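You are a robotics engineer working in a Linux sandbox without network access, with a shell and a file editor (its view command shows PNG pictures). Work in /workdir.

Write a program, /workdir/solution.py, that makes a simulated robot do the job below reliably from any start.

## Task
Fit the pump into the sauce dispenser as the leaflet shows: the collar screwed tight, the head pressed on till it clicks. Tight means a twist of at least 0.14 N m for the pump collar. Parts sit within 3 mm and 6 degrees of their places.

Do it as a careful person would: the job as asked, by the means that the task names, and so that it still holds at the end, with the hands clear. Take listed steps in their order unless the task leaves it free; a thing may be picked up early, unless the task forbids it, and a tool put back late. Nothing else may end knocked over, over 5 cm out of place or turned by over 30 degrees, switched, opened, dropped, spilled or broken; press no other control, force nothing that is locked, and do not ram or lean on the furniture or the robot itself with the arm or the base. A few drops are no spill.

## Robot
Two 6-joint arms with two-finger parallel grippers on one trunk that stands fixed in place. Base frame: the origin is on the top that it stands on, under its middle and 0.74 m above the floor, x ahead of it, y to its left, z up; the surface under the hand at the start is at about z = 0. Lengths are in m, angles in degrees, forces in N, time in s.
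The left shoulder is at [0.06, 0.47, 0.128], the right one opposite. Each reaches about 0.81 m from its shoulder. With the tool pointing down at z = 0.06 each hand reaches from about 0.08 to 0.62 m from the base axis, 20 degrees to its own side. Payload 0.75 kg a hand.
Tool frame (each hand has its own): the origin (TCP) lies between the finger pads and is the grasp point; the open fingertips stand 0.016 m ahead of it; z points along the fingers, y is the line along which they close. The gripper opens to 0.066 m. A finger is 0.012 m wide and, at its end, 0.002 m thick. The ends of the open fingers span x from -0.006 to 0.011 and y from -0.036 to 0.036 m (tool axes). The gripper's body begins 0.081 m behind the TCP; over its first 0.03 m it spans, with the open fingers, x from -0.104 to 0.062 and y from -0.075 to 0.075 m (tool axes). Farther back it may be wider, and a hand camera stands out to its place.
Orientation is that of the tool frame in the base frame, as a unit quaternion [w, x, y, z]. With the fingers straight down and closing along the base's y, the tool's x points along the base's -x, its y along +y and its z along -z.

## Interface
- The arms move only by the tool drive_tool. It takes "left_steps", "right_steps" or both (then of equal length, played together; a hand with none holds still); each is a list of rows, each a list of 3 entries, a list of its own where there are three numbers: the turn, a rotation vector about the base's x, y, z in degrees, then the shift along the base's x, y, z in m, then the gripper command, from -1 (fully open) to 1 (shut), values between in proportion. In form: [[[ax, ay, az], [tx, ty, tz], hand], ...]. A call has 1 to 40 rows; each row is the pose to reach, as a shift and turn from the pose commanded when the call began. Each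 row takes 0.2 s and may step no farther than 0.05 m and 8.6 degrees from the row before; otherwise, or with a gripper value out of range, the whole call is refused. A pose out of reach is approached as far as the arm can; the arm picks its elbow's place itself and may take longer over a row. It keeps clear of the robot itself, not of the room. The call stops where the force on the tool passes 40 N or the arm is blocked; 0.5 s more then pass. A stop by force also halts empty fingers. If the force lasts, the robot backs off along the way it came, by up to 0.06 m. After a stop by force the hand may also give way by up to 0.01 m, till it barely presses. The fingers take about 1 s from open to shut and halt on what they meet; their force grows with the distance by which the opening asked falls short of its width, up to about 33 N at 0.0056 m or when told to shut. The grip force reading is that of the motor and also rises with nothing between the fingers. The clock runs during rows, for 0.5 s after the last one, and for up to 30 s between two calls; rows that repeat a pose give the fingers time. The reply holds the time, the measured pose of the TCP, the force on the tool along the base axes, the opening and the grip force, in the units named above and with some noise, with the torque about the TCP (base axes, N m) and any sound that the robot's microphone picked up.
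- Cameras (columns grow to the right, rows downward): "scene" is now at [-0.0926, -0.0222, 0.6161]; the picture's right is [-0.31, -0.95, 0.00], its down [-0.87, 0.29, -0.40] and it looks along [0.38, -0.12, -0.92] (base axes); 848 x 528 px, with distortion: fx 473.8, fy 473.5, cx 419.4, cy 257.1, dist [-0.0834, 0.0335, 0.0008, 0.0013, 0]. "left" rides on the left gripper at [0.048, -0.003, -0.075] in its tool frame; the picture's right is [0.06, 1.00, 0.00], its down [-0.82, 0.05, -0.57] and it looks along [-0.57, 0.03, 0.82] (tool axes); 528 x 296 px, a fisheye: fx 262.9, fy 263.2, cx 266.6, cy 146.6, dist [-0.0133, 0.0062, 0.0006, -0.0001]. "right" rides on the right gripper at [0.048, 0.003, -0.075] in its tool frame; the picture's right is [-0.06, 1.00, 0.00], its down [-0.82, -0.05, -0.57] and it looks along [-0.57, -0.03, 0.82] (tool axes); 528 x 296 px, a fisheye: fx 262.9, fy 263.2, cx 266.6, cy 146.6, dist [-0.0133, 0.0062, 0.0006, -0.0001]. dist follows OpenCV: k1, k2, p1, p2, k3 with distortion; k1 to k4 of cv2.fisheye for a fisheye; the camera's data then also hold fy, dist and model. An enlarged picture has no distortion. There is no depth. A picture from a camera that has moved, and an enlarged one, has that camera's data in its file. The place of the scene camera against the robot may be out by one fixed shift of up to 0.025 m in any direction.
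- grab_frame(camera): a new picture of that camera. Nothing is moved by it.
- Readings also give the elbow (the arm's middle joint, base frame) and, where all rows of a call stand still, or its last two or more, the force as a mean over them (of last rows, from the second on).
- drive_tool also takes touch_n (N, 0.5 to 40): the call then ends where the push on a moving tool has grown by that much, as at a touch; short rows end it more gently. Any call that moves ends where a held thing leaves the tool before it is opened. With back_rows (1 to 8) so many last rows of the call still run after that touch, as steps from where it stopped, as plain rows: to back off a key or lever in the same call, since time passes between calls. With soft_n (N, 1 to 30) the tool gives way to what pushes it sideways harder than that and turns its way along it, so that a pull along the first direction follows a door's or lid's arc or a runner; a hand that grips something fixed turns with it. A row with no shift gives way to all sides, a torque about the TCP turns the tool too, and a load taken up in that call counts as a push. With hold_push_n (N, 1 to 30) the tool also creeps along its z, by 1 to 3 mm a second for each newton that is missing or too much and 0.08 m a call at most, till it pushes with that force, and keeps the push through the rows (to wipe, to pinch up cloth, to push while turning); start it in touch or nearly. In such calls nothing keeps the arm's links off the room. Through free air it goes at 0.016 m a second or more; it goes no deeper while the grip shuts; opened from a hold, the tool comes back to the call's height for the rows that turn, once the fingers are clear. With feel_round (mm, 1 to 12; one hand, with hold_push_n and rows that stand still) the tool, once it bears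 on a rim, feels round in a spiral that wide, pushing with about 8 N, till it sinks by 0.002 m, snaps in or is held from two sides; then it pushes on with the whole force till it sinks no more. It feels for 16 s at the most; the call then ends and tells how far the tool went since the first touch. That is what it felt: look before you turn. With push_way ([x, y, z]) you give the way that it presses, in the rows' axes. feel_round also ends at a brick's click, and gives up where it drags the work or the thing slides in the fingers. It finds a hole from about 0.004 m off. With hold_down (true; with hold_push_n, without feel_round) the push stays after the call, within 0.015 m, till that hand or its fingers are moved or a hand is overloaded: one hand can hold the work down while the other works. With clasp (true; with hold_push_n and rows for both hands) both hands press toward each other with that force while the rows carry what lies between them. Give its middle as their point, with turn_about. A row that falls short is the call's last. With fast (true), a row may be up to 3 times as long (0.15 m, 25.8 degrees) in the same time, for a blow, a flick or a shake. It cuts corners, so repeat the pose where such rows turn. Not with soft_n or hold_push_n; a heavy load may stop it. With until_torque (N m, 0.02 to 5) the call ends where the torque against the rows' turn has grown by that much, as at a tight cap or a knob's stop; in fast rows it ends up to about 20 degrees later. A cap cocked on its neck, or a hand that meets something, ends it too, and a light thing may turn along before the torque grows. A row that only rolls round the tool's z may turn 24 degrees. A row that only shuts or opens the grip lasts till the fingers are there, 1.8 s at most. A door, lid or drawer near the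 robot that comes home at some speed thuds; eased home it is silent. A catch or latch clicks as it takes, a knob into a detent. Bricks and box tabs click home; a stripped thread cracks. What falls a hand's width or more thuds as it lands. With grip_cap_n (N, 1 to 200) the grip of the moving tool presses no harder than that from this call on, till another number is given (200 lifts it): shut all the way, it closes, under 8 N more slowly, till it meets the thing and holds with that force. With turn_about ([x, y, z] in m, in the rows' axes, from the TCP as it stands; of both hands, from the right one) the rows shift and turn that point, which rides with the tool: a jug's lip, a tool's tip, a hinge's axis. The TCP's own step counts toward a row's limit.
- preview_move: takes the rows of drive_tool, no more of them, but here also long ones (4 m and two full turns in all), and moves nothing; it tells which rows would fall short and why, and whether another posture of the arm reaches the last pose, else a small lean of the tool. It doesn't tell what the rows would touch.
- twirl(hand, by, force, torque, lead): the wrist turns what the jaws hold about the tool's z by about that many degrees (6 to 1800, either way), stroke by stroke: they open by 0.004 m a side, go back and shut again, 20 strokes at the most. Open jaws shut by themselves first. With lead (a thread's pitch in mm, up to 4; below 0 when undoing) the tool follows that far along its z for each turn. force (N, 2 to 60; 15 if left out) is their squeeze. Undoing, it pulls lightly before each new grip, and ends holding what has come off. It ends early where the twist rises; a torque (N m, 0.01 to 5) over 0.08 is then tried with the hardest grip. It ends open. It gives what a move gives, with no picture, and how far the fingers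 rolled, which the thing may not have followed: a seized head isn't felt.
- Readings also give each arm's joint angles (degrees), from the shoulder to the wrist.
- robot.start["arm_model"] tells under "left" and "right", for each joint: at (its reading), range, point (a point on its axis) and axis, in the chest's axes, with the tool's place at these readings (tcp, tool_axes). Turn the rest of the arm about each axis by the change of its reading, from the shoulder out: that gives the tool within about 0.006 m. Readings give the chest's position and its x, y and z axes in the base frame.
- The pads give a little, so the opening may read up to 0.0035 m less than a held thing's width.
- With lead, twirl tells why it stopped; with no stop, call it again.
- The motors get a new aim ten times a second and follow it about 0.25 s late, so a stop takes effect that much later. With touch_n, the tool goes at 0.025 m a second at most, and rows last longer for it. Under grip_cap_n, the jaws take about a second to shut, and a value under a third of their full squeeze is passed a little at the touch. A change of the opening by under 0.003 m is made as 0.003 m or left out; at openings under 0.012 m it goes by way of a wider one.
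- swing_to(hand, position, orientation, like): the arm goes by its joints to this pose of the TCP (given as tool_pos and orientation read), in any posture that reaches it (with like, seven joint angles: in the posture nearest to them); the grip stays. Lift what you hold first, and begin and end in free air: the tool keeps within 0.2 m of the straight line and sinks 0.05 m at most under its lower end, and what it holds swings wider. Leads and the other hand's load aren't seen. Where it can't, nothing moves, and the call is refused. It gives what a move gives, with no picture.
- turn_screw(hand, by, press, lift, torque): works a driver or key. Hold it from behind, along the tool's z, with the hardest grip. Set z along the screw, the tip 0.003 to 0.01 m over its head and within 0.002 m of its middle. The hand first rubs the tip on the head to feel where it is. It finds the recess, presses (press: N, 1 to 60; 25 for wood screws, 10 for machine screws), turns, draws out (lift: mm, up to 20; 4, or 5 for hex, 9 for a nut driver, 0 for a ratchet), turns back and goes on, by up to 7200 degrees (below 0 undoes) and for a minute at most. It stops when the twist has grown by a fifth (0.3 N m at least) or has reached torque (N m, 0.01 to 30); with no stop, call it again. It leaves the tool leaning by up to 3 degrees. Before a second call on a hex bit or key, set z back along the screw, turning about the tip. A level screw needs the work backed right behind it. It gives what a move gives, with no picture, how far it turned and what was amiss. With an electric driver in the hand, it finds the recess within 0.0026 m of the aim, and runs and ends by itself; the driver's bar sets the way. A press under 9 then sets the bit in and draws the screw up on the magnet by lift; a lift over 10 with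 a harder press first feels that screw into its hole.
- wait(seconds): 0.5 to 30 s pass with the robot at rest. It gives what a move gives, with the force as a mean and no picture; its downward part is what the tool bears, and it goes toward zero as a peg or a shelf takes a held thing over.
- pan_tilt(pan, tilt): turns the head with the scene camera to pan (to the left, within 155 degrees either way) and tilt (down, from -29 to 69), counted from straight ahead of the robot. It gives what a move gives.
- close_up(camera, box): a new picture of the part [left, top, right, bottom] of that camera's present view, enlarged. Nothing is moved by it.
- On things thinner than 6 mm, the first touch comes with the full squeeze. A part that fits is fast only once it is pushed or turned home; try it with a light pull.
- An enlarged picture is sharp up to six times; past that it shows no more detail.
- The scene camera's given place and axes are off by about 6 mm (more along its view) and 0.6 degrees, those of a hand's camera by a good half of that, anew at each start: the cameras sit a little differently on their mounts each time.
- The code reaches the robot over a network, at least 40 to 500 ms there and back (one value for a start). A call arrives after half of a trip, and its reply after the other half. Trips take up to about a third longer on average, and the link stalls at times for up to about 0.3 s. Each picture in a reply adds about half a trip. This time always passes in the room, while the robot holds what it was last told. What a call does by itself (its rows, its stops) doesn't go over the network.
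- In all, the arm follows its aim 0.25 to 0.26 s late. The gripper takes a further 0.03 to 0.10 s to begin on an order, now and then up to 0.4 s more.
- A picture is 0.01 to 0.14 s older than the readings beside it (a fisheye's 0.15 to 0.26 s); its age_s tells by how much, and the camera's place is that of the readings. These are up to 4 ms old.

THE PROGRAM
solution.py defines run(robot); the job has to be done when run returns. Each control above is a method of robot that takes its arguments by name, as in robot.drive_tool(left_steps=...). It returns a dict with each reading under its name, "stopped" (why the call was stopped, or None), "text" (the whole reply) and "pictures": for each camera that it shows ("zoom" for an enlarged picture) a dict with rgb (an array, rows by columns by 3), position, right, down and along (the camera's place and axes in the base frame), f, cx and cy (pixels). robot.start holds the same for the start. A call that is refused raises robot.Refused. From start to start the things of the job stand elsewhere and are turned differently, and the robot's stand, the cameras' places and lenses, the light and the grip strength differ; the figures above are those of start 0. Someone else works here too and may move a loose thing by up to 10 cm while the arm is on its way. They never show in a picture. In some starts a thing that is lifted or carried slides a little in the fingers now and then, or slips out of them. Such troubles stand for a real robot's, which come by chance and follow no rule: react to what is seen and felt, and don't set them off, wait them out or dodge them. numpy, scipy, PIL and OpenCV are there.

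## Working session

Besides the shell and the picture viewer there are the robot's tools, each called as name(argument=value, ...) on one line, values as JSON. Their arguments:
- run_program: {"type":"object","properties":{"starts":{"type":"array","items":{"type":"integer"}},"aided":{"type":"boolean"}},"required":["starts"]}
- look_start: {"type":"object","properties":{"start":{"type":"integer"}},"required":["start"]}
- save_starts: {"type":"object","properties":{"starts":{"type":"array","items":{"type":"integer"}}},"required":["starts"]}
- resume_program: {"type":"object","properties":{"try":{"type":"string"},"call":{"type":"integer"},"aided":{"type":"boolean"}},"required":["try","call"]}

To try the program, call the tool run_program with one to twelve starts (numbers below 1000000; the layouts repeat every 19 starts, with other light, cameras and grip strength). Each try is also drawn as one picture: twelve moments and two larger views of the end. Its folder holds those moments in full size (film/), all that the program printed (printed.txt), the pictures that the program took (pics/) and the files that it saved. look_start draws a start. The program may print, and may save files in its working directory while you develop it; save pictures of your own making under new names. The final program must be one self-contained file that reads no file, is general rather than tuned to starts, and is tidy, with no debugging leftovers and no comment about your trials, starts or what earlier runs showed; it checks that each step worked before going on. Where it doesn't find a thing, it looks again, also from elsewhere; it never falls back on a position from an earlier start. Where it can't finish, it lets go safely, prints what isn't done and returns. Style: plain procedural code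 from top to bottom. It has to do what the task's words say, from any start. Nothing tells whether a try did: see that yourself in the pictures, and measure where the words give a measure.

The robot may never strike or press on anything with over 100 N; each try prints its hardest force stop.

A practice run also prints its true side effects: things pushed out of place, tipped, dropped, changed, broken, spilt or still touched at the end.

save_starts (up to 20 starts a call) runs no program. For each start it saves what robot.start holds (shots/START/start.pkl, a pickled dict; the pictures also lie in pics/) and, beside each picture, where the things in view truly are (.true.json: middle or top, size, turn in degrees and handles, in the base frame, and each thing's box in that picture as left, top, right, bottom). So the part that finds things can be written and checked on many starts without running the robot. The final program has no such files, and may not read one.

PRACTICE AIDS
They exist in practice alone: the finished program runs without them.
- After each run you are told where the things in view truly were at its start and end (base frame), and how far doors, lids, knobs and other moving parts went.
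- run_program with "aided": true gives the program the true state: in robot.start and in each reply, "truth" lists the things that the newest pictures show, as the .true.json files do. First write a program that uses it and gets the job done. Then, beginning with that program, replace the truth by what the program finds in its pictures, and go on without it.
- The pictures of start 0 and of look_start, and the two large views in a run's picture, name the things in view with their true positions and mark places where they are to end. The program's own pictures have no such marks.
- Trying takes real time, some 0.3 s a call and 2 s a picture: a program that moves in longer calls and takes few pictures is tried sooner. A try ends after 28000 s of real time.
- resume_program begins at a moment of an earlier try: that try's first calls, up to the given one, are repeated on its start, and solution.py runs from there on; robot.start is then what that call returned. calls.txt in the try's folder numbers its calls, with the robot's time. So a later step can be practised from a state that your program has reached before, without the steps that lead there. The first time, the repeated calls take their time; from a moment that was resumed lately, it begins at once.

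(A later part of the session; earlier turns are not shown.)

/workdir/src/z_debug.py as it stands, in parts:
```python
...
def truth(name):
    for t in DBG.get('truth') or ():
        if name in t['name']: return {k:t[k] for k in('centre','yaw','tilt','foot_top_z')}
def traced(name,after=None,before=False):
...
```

run_program(starts=[0,1,2,3], aided=true)

```text
start 0: the program ran to its end; ended at 333 s after 320 calls; force stops 0; side effects: none; picture: runs/023_start0/film.png
truly, at the start (base frame, m): sauce dispenser middle [0.205, -0.024, 0.06], turned -114.0 degrees; pump barrel middle [0.296, 0.135, 0.056], turned -8.0 degrees; pump spring middle [0.136, 0.194, 0.046], turned -64.0 degrees; pump plunger middle [0.162, 0.14, 0.055], turned -64.0 degrees; pump collar middle [0.17, -0.195, 0.019], turned 84.0 degrees; pump head middle [0.075, -0.256, 0.012], turned -94.0 degrees; pump leaflet middle [0.469, 0.251, 0.133], turned -80.0 degrees; pump parts block middle [0.136, 0.194, 0.018], turned -64.0 degrees
truly, at the end (base frame, m): sauce dispenser middle [0.205, -0.024, 0.06], turned -114.0 degrees; pump barrel middle [0.316, 0.463, 0.016], turned -156.0 degrees; pump spring middle [0.136, 0.194, 0.046], turned -64.0 degrees; pump plunger middle [0.162, 0.14, 0.055], turned -64.0 degrees; pump collar middle [0.17, -0.195, 0.019], turned 84.0 degrees; pump head middle [0.075, -0.256, 0.012], turned -94.0 degrees; pump leaflet middle [0.469, 0.251, 0.133], turned -80.0 degrees
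Trouble: the barrel does not go in.
Trouble: the barrel does not go in.
Trouble: the barrel has slipped out of the fingers.
Trouble: the barrel does not go in.
Trouble: the barrel does not go in.
Trouble: the barrel does not go in.
Not done: putting the barrel in, putting the spring in, putting the plunger in, putting the collar on, screwing the collar tight, pressing the head on.

start 1: the program ran to its end; ended at 347 s after 257 calls; force stops 0; side effects: none; picture: runs/023_start1/film.png
truly, at the start (base frame, m): sauce dispenser middle [0.321, 0.011, 0.06], turned -87.0 degrees; pump barrel middle [0.391, 0.254, 0.056], turned 174.0 degrees; pump spring middle [0.335, 0.194, 0.046], turned -105.0 degrees; pump plunger middle [0.32, 0.136, 0.055], turned -105.0 degrees; pump collar middle [0.197, -0.374, 0.019], turned 153.0 degrees; pump head middle [0.304, -0.121, 0.012], turned -43.0 degrees; pump parts block middle [0.335, 0.194, 0.018], turned -105.0 degrees; pump leaflet middle [0.601, 0.182, 0.133], turned -90.0 degrees
truly, at the end (base frame, m): sauce dispenser middle [0.321, 0.011, 0.06], turned -87.0 degrees; pump barrel middle [0.321, 0.011, 0.084], turned 157.0 degrees; pump spring middle [0.32, 0.011, 0.096], turned -98.0 degrees; pump plunger middle [0.32, 0.136, 0.055], turned -103.0 degrees; pump collar middle [0.197, -0.374, 0.019], turned 153.0 degrees; pump head middle [0.304, -0.121, 0.012], turned -43.0 degrees; pump parts block middle [0.333, 0.195, 0.018], turned -103.0 degrees
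Trouble: the barrel does not go in.
Trouble: the spring does not go in.
Trouble: the spring is not to be seen in its place.
Trouble: neither hand can bring the spring to the dispenser.
Trouble: neither hand can bring the spring to the dispenser.
Trouble: neither hand can bring the spring to the dispenser.
Trouble: neither hand can bring the spring to the dispenser.
Not done: putting the spring in, putting the plunger in, putting the collar on, screwing the collar tight, pressing the head on.

start 2: the program ran to its end; ended at 39 s after 50 calls; force stops 0; side effects: none; picture: runs/023_start2/film.png
truly, at the start (base frame, m): sauce dispenser middle [0.156, -0.06, 0.06], turned 52.0 degrees; pump barrel middle [0.027, 0.114, 0.056], turned 105.0 degrees; pump spring middle [0.243, 0.188, 0.046], turned -92.0 degrees; pump plunger middle [0.241, 0.128, 0.055], turned -92.0 degrees; pump collar middle [0.34, -0.136, 0.019], turned 126.0 degrees; pump head middle [0.119, -0.252, 0.012], turned 74.0 degrees; pump leaflet middle [0.424, 0.28, 0.133], turned -98.0 degrees; pump parts block middle [0.243, 0.188, 0.018], turned -92.0 degrees
truly, at the end (base frame, m): sauce dispenser middle [0.156, -0.06, 0.06], turned 52.0 degrees; pump barrel middle [0.027, 0.114, 0.056], turned 105.0 degrees; pump spring middle [0.243, 0.188, 0.046], turned -92.0 degrees; pump plunger middle [0.241, 0.128, 0.055], turned -92.0 degrees; pump collar middle [0.34, -0.136, 0.019], turned 126.0 degrees; pump head middle [0.119, -0.252, 0.012], turned 74.0 degrees; pump leaflet middle [0.424, 0.28, 0.133], turned -98.0 degrees; pump parts block middle [0.243, 0.188, 0.018], turned -92.0 degrees
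Trouble: the scene camera does not show the foot of its mast.
Trouble: the scene camera does not show the foot of its mast.
Trouble: the scene camera does not show the foot of its mast.
Trouble: the scene camera does not show the foot of its mast.
Trouble: the scene camera does not show the foot of its mast.
Trouble: the scene camera does not show the foot of its mast.
Not done: checking the cameras, putting the barrel in, putting the spring in, putting the plunger in, putting the collar on, screwing the collar tight, pressing the head on.

start 3: the program ran to its end; ended at 262 s after 281 calls; force stops 0; side effects: none; picture: runs/023_start3/film.png
truly, at the start (base frame, m): sauce dispenser middle [0.2, -0.08, 0.06], turned 157.0 degrees; pump barrel middle [0.296, 0.26, 0.056], turned 175.0 degrees; pump spring middle [0.309, 0.144, 0.046], turned -66.0 degrees; pump plunger middle [0.333, 0.089, 0.055], turned -66.0 degrees; pump collar middle [0.345, -0.256, 0.019], turned 42.0 degrees; pump head middle [0.356, -0.386, 0.012], turned -18.0 degrees; pump parts block middle [0.309, 0.144, 0.018], turned -66.0 degrees; pump leaflet middle [0.529, 0.182, 0.133], turned -97.0 degrees
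truly, at the end (base frame, m): sauce dispenser middle [0.2, -0.08, 0.06], turned 157.0 degrees; pump barrel middle [0.199, -0.08, 0.084], turned 148.0 degrees; pump spring middle [0.199, -0.08, 0.096], turned -105.0 degrees; pump plunger middle [0.333, 0.09, 0.055], turned -66.0 degrees; pump collar middle [0.345, -0.256, 0.019], turned 42.0 degrees; pump head middle [0.356, -0.386, 0.012], turned -18.0 degrees; pump leaflet middle [0.529, 0.182, 0.133], turned -97.0 degrees
Trouble: the barrel does not go in.
Trouble: the spring is not to be seen in its place.
Trouble: neither hand can bring the spring to the dispenser.
Trouble: neither hand can bring the spring to the dispenser.
Trouble: neither hand can bring the spring to the dispenser.
Trouble: neither hand can bring the spring to the dispenser.
Trouble: neither hand can bring the spring to the dispenser.
Not done: putting the spring in, putting the plunger in, putting the collar on, screwing the collar tight, pressing the head on.
```

```bash
cd /workdir; sed -n '28,130p' runs/023_start0/log.txt | sed "s/'foot_top_z'/z/; s/'centre'/c/" | cut -c1-300
```

```text
  < see_dispenser ['left', 0.025] rel [-32.8, -28.7, 143.6] tilt [-0.4 -0.8] yaw 104.3 skew [7.5, 11.7, 3.5] [-0.7  2.5  3.2] p [191.2, 20.5, 258.1] F [-2.5, 10.1, -5.5] tw 0.003 w 30.6/33 q6 10 TRUTH {c: [0.188, 0.016, 0.202], 'yaw': -16.0, 'tilt': 1, z: [0.145, 0.258]}
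    m#19 left barr q 0.59 d [0.1, 0.1, 0.1] rot [0.0, -0.1, -0.0] t=48 (0.4s)
    m#20 left disp q 0.90 d [2.7, 3.0, -1.9] rot [0.0, 0.2, 0.1] t=48 (0.2s)
  < see_dispenser ['left', 0.005] rel [4.4, -1.7, 129.9] tilt [ 0.2 -0.1] yaw 104.8 skew [4.9, 7.5, 2.7] [-0.8  2.4  3.4] p [201.7, -25.9, 244.3] F [-1.9, 5.9, -3.6] tw -0.024 w 30.6/33 q6 10 TRUTH {c: [0.202, -0.027, 0.186], 'yaw': -16.0, 'tilt': 0, z: [0.13, 0.242]}
    m#21 left barr q 0.58 d [-0.0, 0.0, -0.0] rot [0.0, 0.0, -0.0] t=52 (0.4s)
    m#22 left disp q 0.87 d [0.3, 0.0, 0.4] rot [-0.0, -0.1, 0.0] t=52 (0.2s)
  < see_dispenser ['left', 0.005] rel [-1.0, 0.3, 127.1] tilt [0.  0.1] yaw 105.1 skew [5.0, 7.5, 3.1] [-0.8  2.4  3.4] p [206.2, -21.8, 241.5] F [3.9, -11.7, 1.0] tw 0.028 w 30.6/33 q6 10 TRUTH {c: [0.206, -0.023, 0.183], 'yaw': -15.0, 'tilt': 0, z: [0.127, 0.239]}
    m#23 left barr q 0.57 d [-0.0, -0.1, 0.0] rot [-0.0, 0.0, -0.0] t=55 (0.4s)
    m#24 left disp q 0.88 d [0.1, -0.2, -0.1] rot [0.0, 0.0, 0.0] t=55 (0.2s)
  < see_dispenser ['left', 0.005] rel [0.0, 0.6, 128.1] tilt [-0.1 -0.2] yaw 104.9 skew [5.2, 7.5, 2.9] [-0.8  2.4  3.4] p [205.6, -22.4, 242.6] F [3.0, -11.1, 0.8] tw 0.035 w 30.6/33 q6 9 TRUTH {c: [0.206, -0.023, 0.184], 'yaw': -16.0, 'tilt': 1, z: [0.128, 0.241]}
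    m#25 left barr q 0.61 d [-0.2, 0.2, -0.1] rot [0.1, 0.1, -0.0] t=60 (0.3s)
    m#26 left disp q 0.73 d [0.4, 0.1, -0.3] rot [0.1, 0.0, 0.3] t=60 (0.2s)
  < see_dispenser ['left', 0.005] rel [-0.8, -1.3, 86.9] tilt [-0.4  0.1] yaw 104.8 skew [5.3, 7.2, 2.5] [-0.6  2.4  3.7] p [204.9, -20.6, 201.4] F [-1.7, 8.7, -4.9] tw -0.060 w 30.6/33 q6 10 TRUTH {c: [0.205, -0.022, 0.143], 'yaw': -16.0, 'tilt': 1, z: [0.087, 0.199]}
    m#27 left barr q 0.61 d [0.1, 0.0, 0.1] rot [-0.0, -0.1, 0.0] t=65 (0.3s)
    m#28 left disp q 0.75 d [0.2, 0.1, 0.0] rot [-0.0, -0.0, 0.0] t=65 (0.2s)
  < see_dispenser ['left', 0.005] rel [1.5, 1.3, 85.6] tilt [-0.2 -0.3] yaw 104.9 skew [5.2, 7.0, 2.5] [-0.6  2.4  3.6] p [205.6, -23.7, 200.0] F [0.4, -0.9, 3.8] tw 0.025 w 30.6/33 q6 10 TRUTH {c: [0.206, -0.025, 0.142], 'yaw': -15.0, 'tilt': 1, z: [0.085, 0.198]}
    m#29 left barr q 0.63 d [-0.2, -0.0, -0.0] rot [0.1, 0.1, 0.0] t=70 (0.3s)
    m#30 left disp q 0.76 d [-0.1, -0.5, 1.2] rot [0.0, 0.0, -0.1] t=70 (0.2s)
  < see_dispenser ['left', 0.005] rel [-1.8, -1.4, 81.0] tilt [0.4 0.2] yaw 104.8 skew [6.2, 7.2, 3.3] [-0.7  2.4  3.6] p [204.9, -21.1, 195.5] F [-1.6, 6.8, -5.2] tw -0.021 w 30.6/33 q6 10 TRUTH {c: [0.205, -0.022, 0.138], 'yaw': -16.0, 'tilt': 0, z: [0.082, 0.194]}
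    m#31 left barr q 0.62 d [0.0, 0.0, -0.0] rot [0.0, 0.0, -0.0] t=71 (0.4s)
    m#32 left disp q 0.75 d [0.2, 0.1, -0.8] rot [-0.1, -0.0, 0.1] t=71 (0.2s)
  < see_dispenser ['left', 0.005] rel [0.3, 0.3, 85.1] tilt [0. 0.] yaw 105.1 skew [5.6, 7.1, 2.7] [-0.6  2.4  3.6] p [205.5, -22.8, 199.6] F [-2.1, 8.2, -4.7] tw 0.051 w 30.6/34 q6 10 TRUTH {c: [0.206, -0.024, 0.142], 'yaw': -15.0, 'tilt': 0, z: [0.085, 0.198]}
    m#33 left barr q 0.61 d [-0.9, 1.4, 0.1] rot [0.7, 0.5, -0.0] t=73 (0.3s)
    m#34 left disp q 0.76 d [-0.1, 0.2, -0.4] rot [-0.0, -0.0, 0.1] t=73 (0.2s)
  < see_dispenser ['left', 0.005] rel [2.7, 2.0, 76.4] tilt [-0.6 -0.2] yaw 105.0 skew [5.2, 7.1, 2.4] [-0.6  2.4  3.7] p [206.1, -24.5, 190.8] F [-0.2, -2.7, 13.8] tw 0.002 w 30.6/33 q6 10 TRUTH {c: [0.206, -0.026, 0.133], 'yaw': -15.0, 'tilt': 1, z: [0.076, 0.189]}
Trouble: the barrel does not go in.
> back_off [] call 78 t=73 real=214
> fit_part ['barrel'] call 79 t=76 real=220
    m#35 scene leaf q 0.75 d [1.5, 0.6, -1.6] rot [0.4, 0.1, 0.0] t=80 (0.2s)
    m#36 scene disp q 0.88 d [0.1, 0.0, -0.3] rot [-0.6, -0.2, 0.0] t=80 (0.7s)
    m#37 scene bloc q 0.98 d [0.8, 0.6, -2.3] rot [-0.4, -0.2, -0.0] t=80 (0.5s)
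    m#38 scene coll q 0.71 d [-2.7, 2.2, 6.2] rot [-1.5, -1.0, -0.0] t=80 (0.4s)
    m#39 scene head q 0.82 d [-0.8, 1.2, 2.6] rot [-0.8, -0.3, -0.0] t=80 (0.4s)
    m#40 scene plun q 0.74 d [0.4, 0.1, -1.0] rot [-0.6, -0.1, -0.0] t=80 (0.4s)
    m#41 scene spri q 0.75 d [0.4, 0.4, -1.2] rot [-0.4, -0.1, 0.0] t=80 (0.4s)
  < survey [] {'leaflet': [467.7, 249.5, 0.0, -80], 'dispenser': [206.0, -24.4, 0.0, -114], 'block': [136.3, 193.1, 0.0, 116], 'collar': [170.9, -197.1, 0.0, 0], 'head': [102.6, -259.7, 0.0, -93], 'plunger': [162.2, 139.3, 26.0, 116], 'spring': [136.2, 193.5, 26.0, 116]}
> set_in ['barrel'] call 88 t=80 real=251
    m#42 left barr q 0.56 d [2.1, -6.9, -5.8] rot [-3.3, -1.0, 0.1] t=89 (0.3s)
    m#43 left disp q 0.88 d [-5.1, -3.2, -0.7] rot [-0.2, 0.1, -0.8] t=89 (0.8s)
  < see_dispenser ['left', 0.025] rel [-29.8, -30.5, 136.6] tilt [-2.3 -1.4] yaw 105.7 skew [5.9, 11.4, 1.3] [-1.1  2.6  3.1] p [188.5, 22.9, 256.8] F [-0.8, -0.9, 4.8] tw 0.013 w 30.6/33 q6 11 TRUTH {c: [0.186, 0.016, 0.192], 'yaw': -13.0, 'tilt': 3, z: [0.134, 0.249]}
    m#44 left barr q 0.55 d [0.3, -0.2, 0.0] rot [-0.1, -0.2, -0.0] t=94 (0.4s)
    m#45 left disp q 0.84 d [3.7, 3.2, 0.8] rot [0.1, -0.1, 0.3] t=94 (0.2s)
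  < see_dispenser ['left', 0.005] rel [4.2, -1.0, 125.8] tilt [-0.2 -0.2] yaw 104.7 skew [4.8, 7.5, 2.7] [-0.8  2.5  3.3] p [202.5, -25.4, 246.2] F [-1.1, 0.7, -0.4] tw 0.035 w 30.6/33 q6 9 TRUTH {c: [0.203, -0.026, 0.182], 'yaw': -13.0, 'tilt': 1, z: [0.126, 0.239]}
    m#46 left barr q 0.56 d [-0.1, -0.0, -0.0] rot [0.0, 0.1, 0.0] t=99 (0.3s)
    m#47 left disp q 0.82 d [0.1, 0.1, 0.3] rot [0.1, 0.0, 0.0] t=99 (0.2s)
  < see_dispenser ['left', 0.005] rel [-1.6, -0.8, 125.2] tilt [0.2 0.3] yaw 105.0 skew [5.3, 7.5, 2.7] [-0.8  2.3  3.4] p [205.5, -21.3, 245.6] F [2.5, -8.8, 0.2] tw 0.055 w 30.6/33 q6 9 TRUTH {c: [0.206, -0.022, 0.182], 'yaw': -13.0, 'tilt': 0, z: [0.126, 0.238]}
    m#48 left barr q 0.56 d [0.0, 0.0, 0.0] rot [0.0, -0.0, -0.0] t=103 (0.4s)
    m#49 left disp q 0.84 d [-0.4, -0.0, -0.0] rot [-0.1, 0.0, -0.1] t=103 (0.2s)
  < see_dispenser ['left', 0.005] rel [-0.4, -0.2, 128.4] tilt [ 0.1 -0. ] yaw 105.0 skew [5.0, 7.6, 2.8] [-0.9  2.4  3.3] p [205.0, -22.1, 248.9] F [1.2, -3.2, -1.9] tw -0.011 w 30.6/33 q6 9 TRUTH {c: [0.205, -0.023, 0.185], 'yaw': -13.0, 'tilt': 0, z: [0.129, 0.241]}
    m#50 left barr q 0.62 d [-0.2, 0.3, 0.0] rot [0.1, 0.1, -0.0] t=108 (0.3s)
    m#51 left disp q 0.78 d [0.5, -0.1, -0.3] rot [-0.0, -0.0, 0.3] t=108 (0.2s)
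  < see_dispenser ['left', 0.005] rel [-1.1, -1.8, 84.1] tilt [0.1 0.3] yaw 104.7 skew [5.0, 7.3, 2.5] [-0.7  2.4  3.5] p [204.5, -21.1, 204.5] F [-0.6, 2.4, -4.6] tw -0.003 w 30.6/33 q6 9 TRUTH {c: [0.205, -0.022, 0.141], 'yaw': -13.0, 'tilt': 0, z: [0.084, 0.197]}
    m#52 left barr q 0.61 d [0.1, 0.0, -0.0] rot [0.0, -0.1, 0.0] t=112 (0.3s)
    m#53 left disp q 0.76 d [0.4, 0.0, 0.1] rot [0.1, -0.1, 0.2] t=112 (0.2s)
  < see_dispenser ['left', 0.005] rel [1.4, -0.2, 85.6] tilt [-0.3 -0.2] yaw 104.7 skew [5.2, 7.2, 2.5] [-0.6  2.4  3.7] p [204.4, -22.8, 206.1] F [1.2, -6.5, 0.9] tw 0.002 w 30.6/33 q6 10 TRUTH {c: [0.205, -0.024, 0.142], 'yaw': -13.0, 'tilt': 1, z: [0.086, 0.198]}
    m#54 left barr q 0.61 d [-0.1, -0.0, 0.0] rot [-0.0, 0.0, 0.0] t=117 (0.3s)
    m#55 left disp q 0.77 d [-0.4, 0.2, -0.3] rot [0.0, 0.1, -0.2] t=117 (0.2s)
  < see_dispenser ['left', 0.005] rel [-1.2, 0.7, 82.7] tilt [ 0.3 -0.1] yaw 105.2 skew [4.9, 7.4, 2.3] [-0.7  2.4  3.6] p [205.9, -22.0, 203.1] F [-2.9, 11.4, -5.5] tw 0.026 w 30.6/33 q6 10 TRUTH {c: [0.207, -0.023, 0.139], 'yaw': -13.0, 'tilt': 1, z: [0.083, 0.195]}
    m#56 left barr q 0.61 d [0.0, 0.1, -0.0] rot [0.0, 0.0, -0.0] t=119 (0.3s)
    m#57 left disp q 0.77 d [0.6, -0.1, 0.1] rot [-0.1, -0.0, 0.1] t=119 (0.2s)
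  < see_dispenser ['left', 0.005] rel [0.2, -1.0, 82.6] tilt [0.1 0.3] yaw 104.6 skew [5.0, 6.8, 2.4] [-0.7  2.4  3.6] p [204.6, -22.5, 203.1] F [-2.8, 9.0, -4.2] tw -0.038 w 30.6/33 q6 9 TRUTH {c: [0.205, -0.023, 0.139], 'yaw': -13.0, 'tilt': 0, z: [0.083, 0.195]}
    m#58 left barr q 0.62 d [-0.9, 2.5, 0.1] rot [1.2, 0.4, -0.0] t=122 (0.3s)
    m#59 left disp q 0.76 d [0.0, -0.7, -0.0] rot [-0.1, -0.1, 0.0] t=122 (0.2s)
  < see_dispenser ['left', 0.005] rel [1.4, 1.4, 75.3] tilt [-0.2  0.1] yaw 104.9 skew [5.3, 7.2, 2.2] [-0.6  2.5  3.6] p [206.2, -23.8, 195.6] F [0.3, -3.3, 13.7] tw 0.035 w 30.6/33 q6 10 TRUTH {c: [0.206, -0.025, 0.132], 'yaw': -13.0, 'tilt': 0, z: [0.076, 0.188]}
Trouble: the barrel does not go in.
> back_off [] call 130 t=122 real=365
> fit_part ['barrel'] call 131 t=124 real=372
    m#60 scene leaf q 0.75 d [1.5, 0.6, -1.6] rot [0.4, 0.1, -0.0] t=129 (0.2s)
    m#61 scene disp q 0.88 d [0.1, -0.0, -0.3] rot [-0.6, -0.2, 0.0] t=129 (0.7s)
    m#62 scene bloc q 0.98 d [0.8, 0.6, -2.3] rot [-0.4, -0.1, 0.0] t=129 (0.5s)
    m#63 scene coll q 0.71 d [-2.7, 2.3, 6.2] rot [-1.5, -1.0, -0.0] t=129 (0.4s)
    m#64 scene head q 0.83 d [-0.8, 1.2, 2.6] rot [-0.8, -0.3, -0.0] t=129 (0.4s)
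    m#65 scene plun q 0.74 d [0.4, 0.2, -1.0] rot [-0.6, -0.1, -0.0] t=129 (0.4s)
    m#66 scene spri q 0.75 d [0.5, 0.4, -1.2] rot [-0.4, -0.1, 0.0] t=129 (0.4s)
  < survey [] {'leaflet': [467.7, 249.5, 0.0, -80], 'dispenser': [206.1, -24.4, 0.0, -114], 'block': [136.3, 193.1, 0.0, 116], 'collar': [170.9, -197.1, 0.0, 0], 'head': [102.6, -259.8, 0.0, -93], 'plunger': [162.2, 139.3, 26.0, 116], 'spring': [136.2, 193.5, 26.0, 116]}
> set_in ['barrel'] call 140 t=129 real=406
  call 141 drive_tool stopped in row 10 (left hand): the held thing left the tool; the commanded pose is now the measured one {'heard': 'thud', 'stopped in row 10 (left hand)': 'the held thing left the tool; the commanded pose is now the measured one'}
Trouble: the barrel has slipped out of the fingers.
> back_off [] call 142 t=138 real=421
> fit_part ['barrel'] call 143 t=140 real=426
    m#67 scene leaf q 0.72 d [1.6, 0.6, -1.6] rot [0.4, 0.1, -0.0] t=144 (0.2s)
    m#68 scene disp q 0.88 d [0.1, -0.0, -0.2] rot [-0.6, -0.2, -0.0] t=144 (0.6s)
    m#69 scene bloc q 0.98 d [0.8, 0.6, -2.3] rot [-0.4, -0.2, -0.0] t=144 (0.4s)
    m#70 scene coll q 0.71 d [-2.6, 2.2, 6.2] rot [-1.5, -1.0, -0.0] t=144 (0.4s)
    m#71 scene head q 0.83 d [-0.8, 1.1, 2.5] rot [-0.8, -0.3, 0.0] t=144 (0.4s)
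    m#72 scene barr q 0.62 d [1.6, 1.8, -3.4] rot [-0.5, -0.2, -0.3] t=144 (0.5s)
    m#73 scene plun q 0.74 d [0.4, 0.2, -1.0] rot [-0.6, -0.1, -0.0] t=144 (0.4s)
    m#74 scene spri q 0.75 d [0.4, 0.3, -1.1] rot [-0.4, -0.1, 0.0] t=144 (0.3s)
  < survey [] {'leaflet': [467.9, 249.5, 0.0, -80], 'dispenser': [206.0, -24.4, 0.0, -114], 'block': [136.3, 193.1, 0.0, 116], 'collar': [170.9, -197.1, 0.0, 0], 'head': [102.6, -259.8, 0.0, -93], 'plunger': [162.2, 139.3, 26.0, 116], 'spring': [136.2, 193.5, 26.0, 116], 'barrel': [339.6, 403.2, 10.
> take ['barrel'] call 153 t=144 real=456
  < plans ['barrel'] [(np.float64(4.3), 'left', 45, [38.0, 2.0, 140.0, -44.0, 58.0, -45.0])]
> check_hand ['left'] call 153 t=144 real=456
    m#75 left disp q 0.87 d [-8.7, -4.3, -1.5] rot [-0.2, 0.3, -1.4] t=155 (0.7s)
  < see_dispenser ['left', 0.03]  skew [6.1, 13.5, 0.2] [-1.3  2.6  2.3] p [191.6, 35.3, 270.1] F [-3.8, 11.1, -6.5] tw 0.013 w 66.0/0 q6 3
    m#76 left barr q 0.67 d [-14.8, 9.1, -10.9] rot [-0.8, -0.3, 0.3] t=163 (0.7s)
    m#77 left barr q 0.56 d [1.6, -0.5, 4.9] rot [-0.4, -0.1, 0.2] t=165 (0.7s)
    m#78 left barr q 0.58 d [-0.3, 0.5, 2.0] rot [0.3, 0.1, -0.2] t=168 (0.7s)
    m#79 left barr q 0.59 d [0.2, 0.2, 0.0] rot [-0.1, -0.0, -0.0] t=173 (0.5s)
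  < close_in ['barrel', 'left'] err [-0.3, 1.0, 0.1] [-0.   0.2 -0.2] p [287.8, 519.1, 21.7] F [-0.3, 0.6, 0.4] tw 0.016 w 30.6/33 q6 40
    m#80 left barr q 0.63 d [-1.1, 0.1, 0.2] rot [-0.1, 0.0, -1.0] t=176 (0.4s)
> set_in ['barrel'] call 172 t=176 real=514
    m#81 left barr q 0.61 d [-0.2, -1.2, -0.0] rot [-1.1, 0.2, -0.0] t=185 (0.4s)
    m#82 left disp q 0.95 d [1.7, 5.6, -4.4] rot [0.1, 0.6, 0.9] t=185 (0.4s)
```

View /workdir/runs/023_start0/film.png

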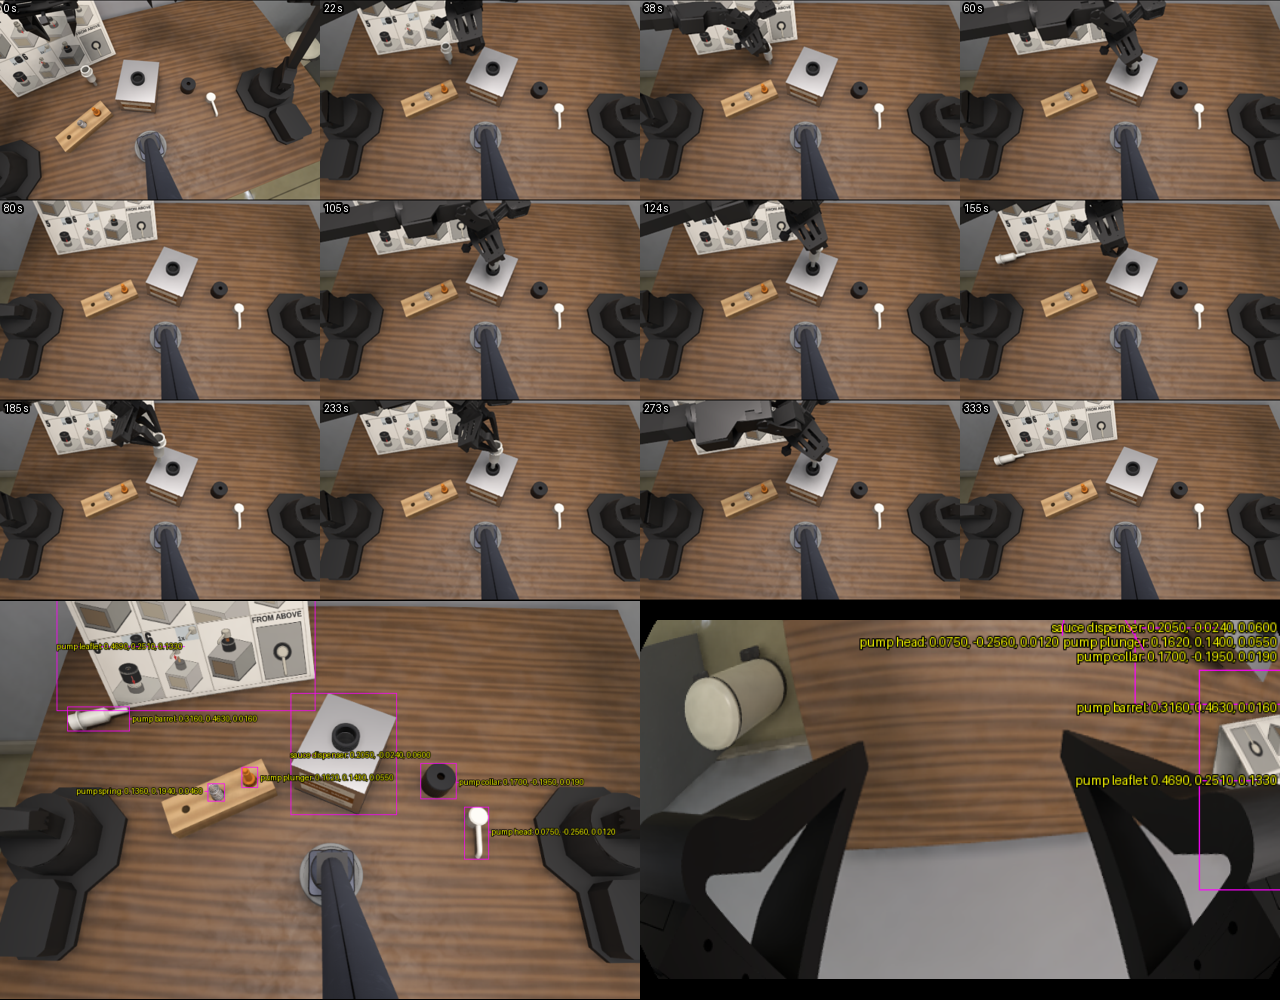

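```bash
cd /workdir; ls runs/023_start0 | head; sed -n '45,80p' runs/023_start0/calls.txt | cut -c1-300; grep -n "def settle" -A22 bak/src_0/*.py | cut -c1-220; grep -n "def drive" -A22 bak/src_0/*.py | cut -c1-220; grep -n "def set_in" -A30 dev/old_steps.py bak/src_0/* | cut -c1-220
```

```text
calls.txt
film
film.png
log.txt
ov_001.pkl
ov_002.pkl
ov_003.pkl
ov_004.pkl
ov_005.pkl
ov_006.pkl
45 47.7 s drive_tool
46 47.8 s close_up
47 49.2 s drive_tool
48 50.0 s drive_tool
49 50.8 s drive_tool
50 51.5 s drive_tool
51 52.3 s drive_tool
52 52.4 s close_up
53 53.9 s drive_tool
54 54.6 s drive_tool
55 55.4 s drive_tool
56 55.5 s close_up
57 57.3 s drive_tool
58 58.1 s drive_tool
59 58.9 s drive_tool
60 59.6 s drive_tool
61 60.4 s drive_tool
62 60.5 s close_up
63 61.9 s drive_tool
64 62.7 s drive_tool
65 63.5 s drive_tool
66 64.2 s drive_tool
67 65.0 s drive_tool
68 65.1 s close_up
69 66.5 s drive_tool
70 67.3 s drive_tool
71 68.0 s drive_tool
72 68.8 s drive_tool
73 69.6 s drive_tool
74 69.7 s close_up
75 71.1 s drive_tool
76 71.2 s close_up
77 73.4 s drive_tool
78 73.5 s close_up
79 76.0 s drive_tool
80 80.4 s drive_tool
bak/src_0/c_arm.py:154:def settle(hand, T, sideways=0.6, height=1.5, tries=6):
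bak/src_0/c_arm.py-155-    """Bring the tool to T, and take out what the joints' friction leaves, to within so many mm."""
bak/src_0/c_arm.py-156-    if not glide(hand, T):
bak/src_0/c_arm.py-157-        return False
bak/src_0/c_arm.py-158-    for _ in range(tries):
bak/src_0/c_arm.py-159-        at = tool_pose(hand)
bak/src_0/c_arm.py-160-        shift, twist = T[:3, 3] - at[:3, 3], rotvec(T[:3, :3] @ at[:3, :3].T)
bak/src_0/c_arm.py-161-        if norm(shift[:2]) < sideways * MM and abs(shift[2]) < height * MM and norm(twist) < 0.8:
bak/src_0/c_arm.py-162-            break
bak/src_0/c_arm.py-163-        if not drive(hand, [frame(at[:3, 3] + (shift * [0.8, 0.8, 0.6]).clip(-0.004, 0.004),
bak/src_0/c_arm.py-164-                                  turn((0.6 * twist).clip(-2, 2)) @ at[:3, :3])]):
bak/src_0/c_arm.py-165-            return False
bak/src_0/c_arm.py-166-    return True
bak/src_0/c_arm.py-167-
bak/src_0/c_arm.py-168-
bak/src_0/c_arm.py-169-def set_grip(hand, width, force=200):
bak/src_0/c_arm.py-170-    now["grip"][hand] = float(np.clip(1 - 2 * width / OPEN, -1, 1))
bak/src_0/c_arm.py-171-    stay(hand, grip_cap_n=force)
bak/src_0/c_arm.py-172-
bak/src_0/c_arm.py-173-
bak/src_0/c_arm.py-174-def joint_path(hand, stations):
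bak/src_0/c_arm.py-175-    """Joint angles, a row apart, through the stations."""
bak/src_0/c_arm.py-176-    path = []
bak/src_0/c_arm.py:127:def drive(hand, poses, **options):
bak/src_0/c_arm.py-128-    """Run through poses a row apart, keeping the command's lead over the sagging arm; False if stopped."""
bak/src_0/c_arm.py-129-    start = now["read"][hand]
bak/src_0/c_arm.py-130-    lead = now["aim"][hand] @ start[:3, :3].T
bak/src_0/c_arm.py-131-    for i in range(0, len(poses), 40):
bak/src_0/c_arm.py-132-        goals = [as_read(hand, T) for T in poses[i:i + 40]]
bak/src_0/c_arm.py-133-        if not send(hand, [(lead @ G[:3, :3] @ now["aim"][hand].T, G[:3, 3] - start[:3, 3]) for G in goals], **options):
bak/src_0/c_arm.py-134-            return False
bak/src_0/c_arm.py-135-        start = goals[-1]
bak/src_0/c_arm.py-136-    return True
bak/src_0/c_arm.py-137-
bak/src_0/c_arm.py-138-
bak/src_0/c_arm.py-139-def stay(hand, rows=2, **options):
bak/src_0/c_arm.py-140-    return send(hand, [(np.eye(3), np.zeros(3))] * rows, **options)
bak/src_0/c_arm.py-141-
bak/src_0/c_arm.py-142-
bak/src_0/c_arm.py-143-def line(a, b, step):
bak/src_0/c_arm.py-144-    """Poses from a to b, at most step (m) and 5 degrees apart."""
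bak/src_0/c_arm.py-145-    shift, twist = b[:3, 3] - a[:3, 3], rotvec(b[:3, :3] @ a[:3, :3].T)
bak/src_0/c_arm.py-146-    n = int(max(norm(shift) / step, norm(twist) / 5)) + 1
bak/src_0/c_arm.py-147-    return [frame(a[:3, 3] + shift * k / n, turn(twist * k / n) @ a[:3, :3]) for k in range(1, n + 1)]
bak/src_0/c_arm.py-148-
bak/src_0/c_arm.py-149-
```

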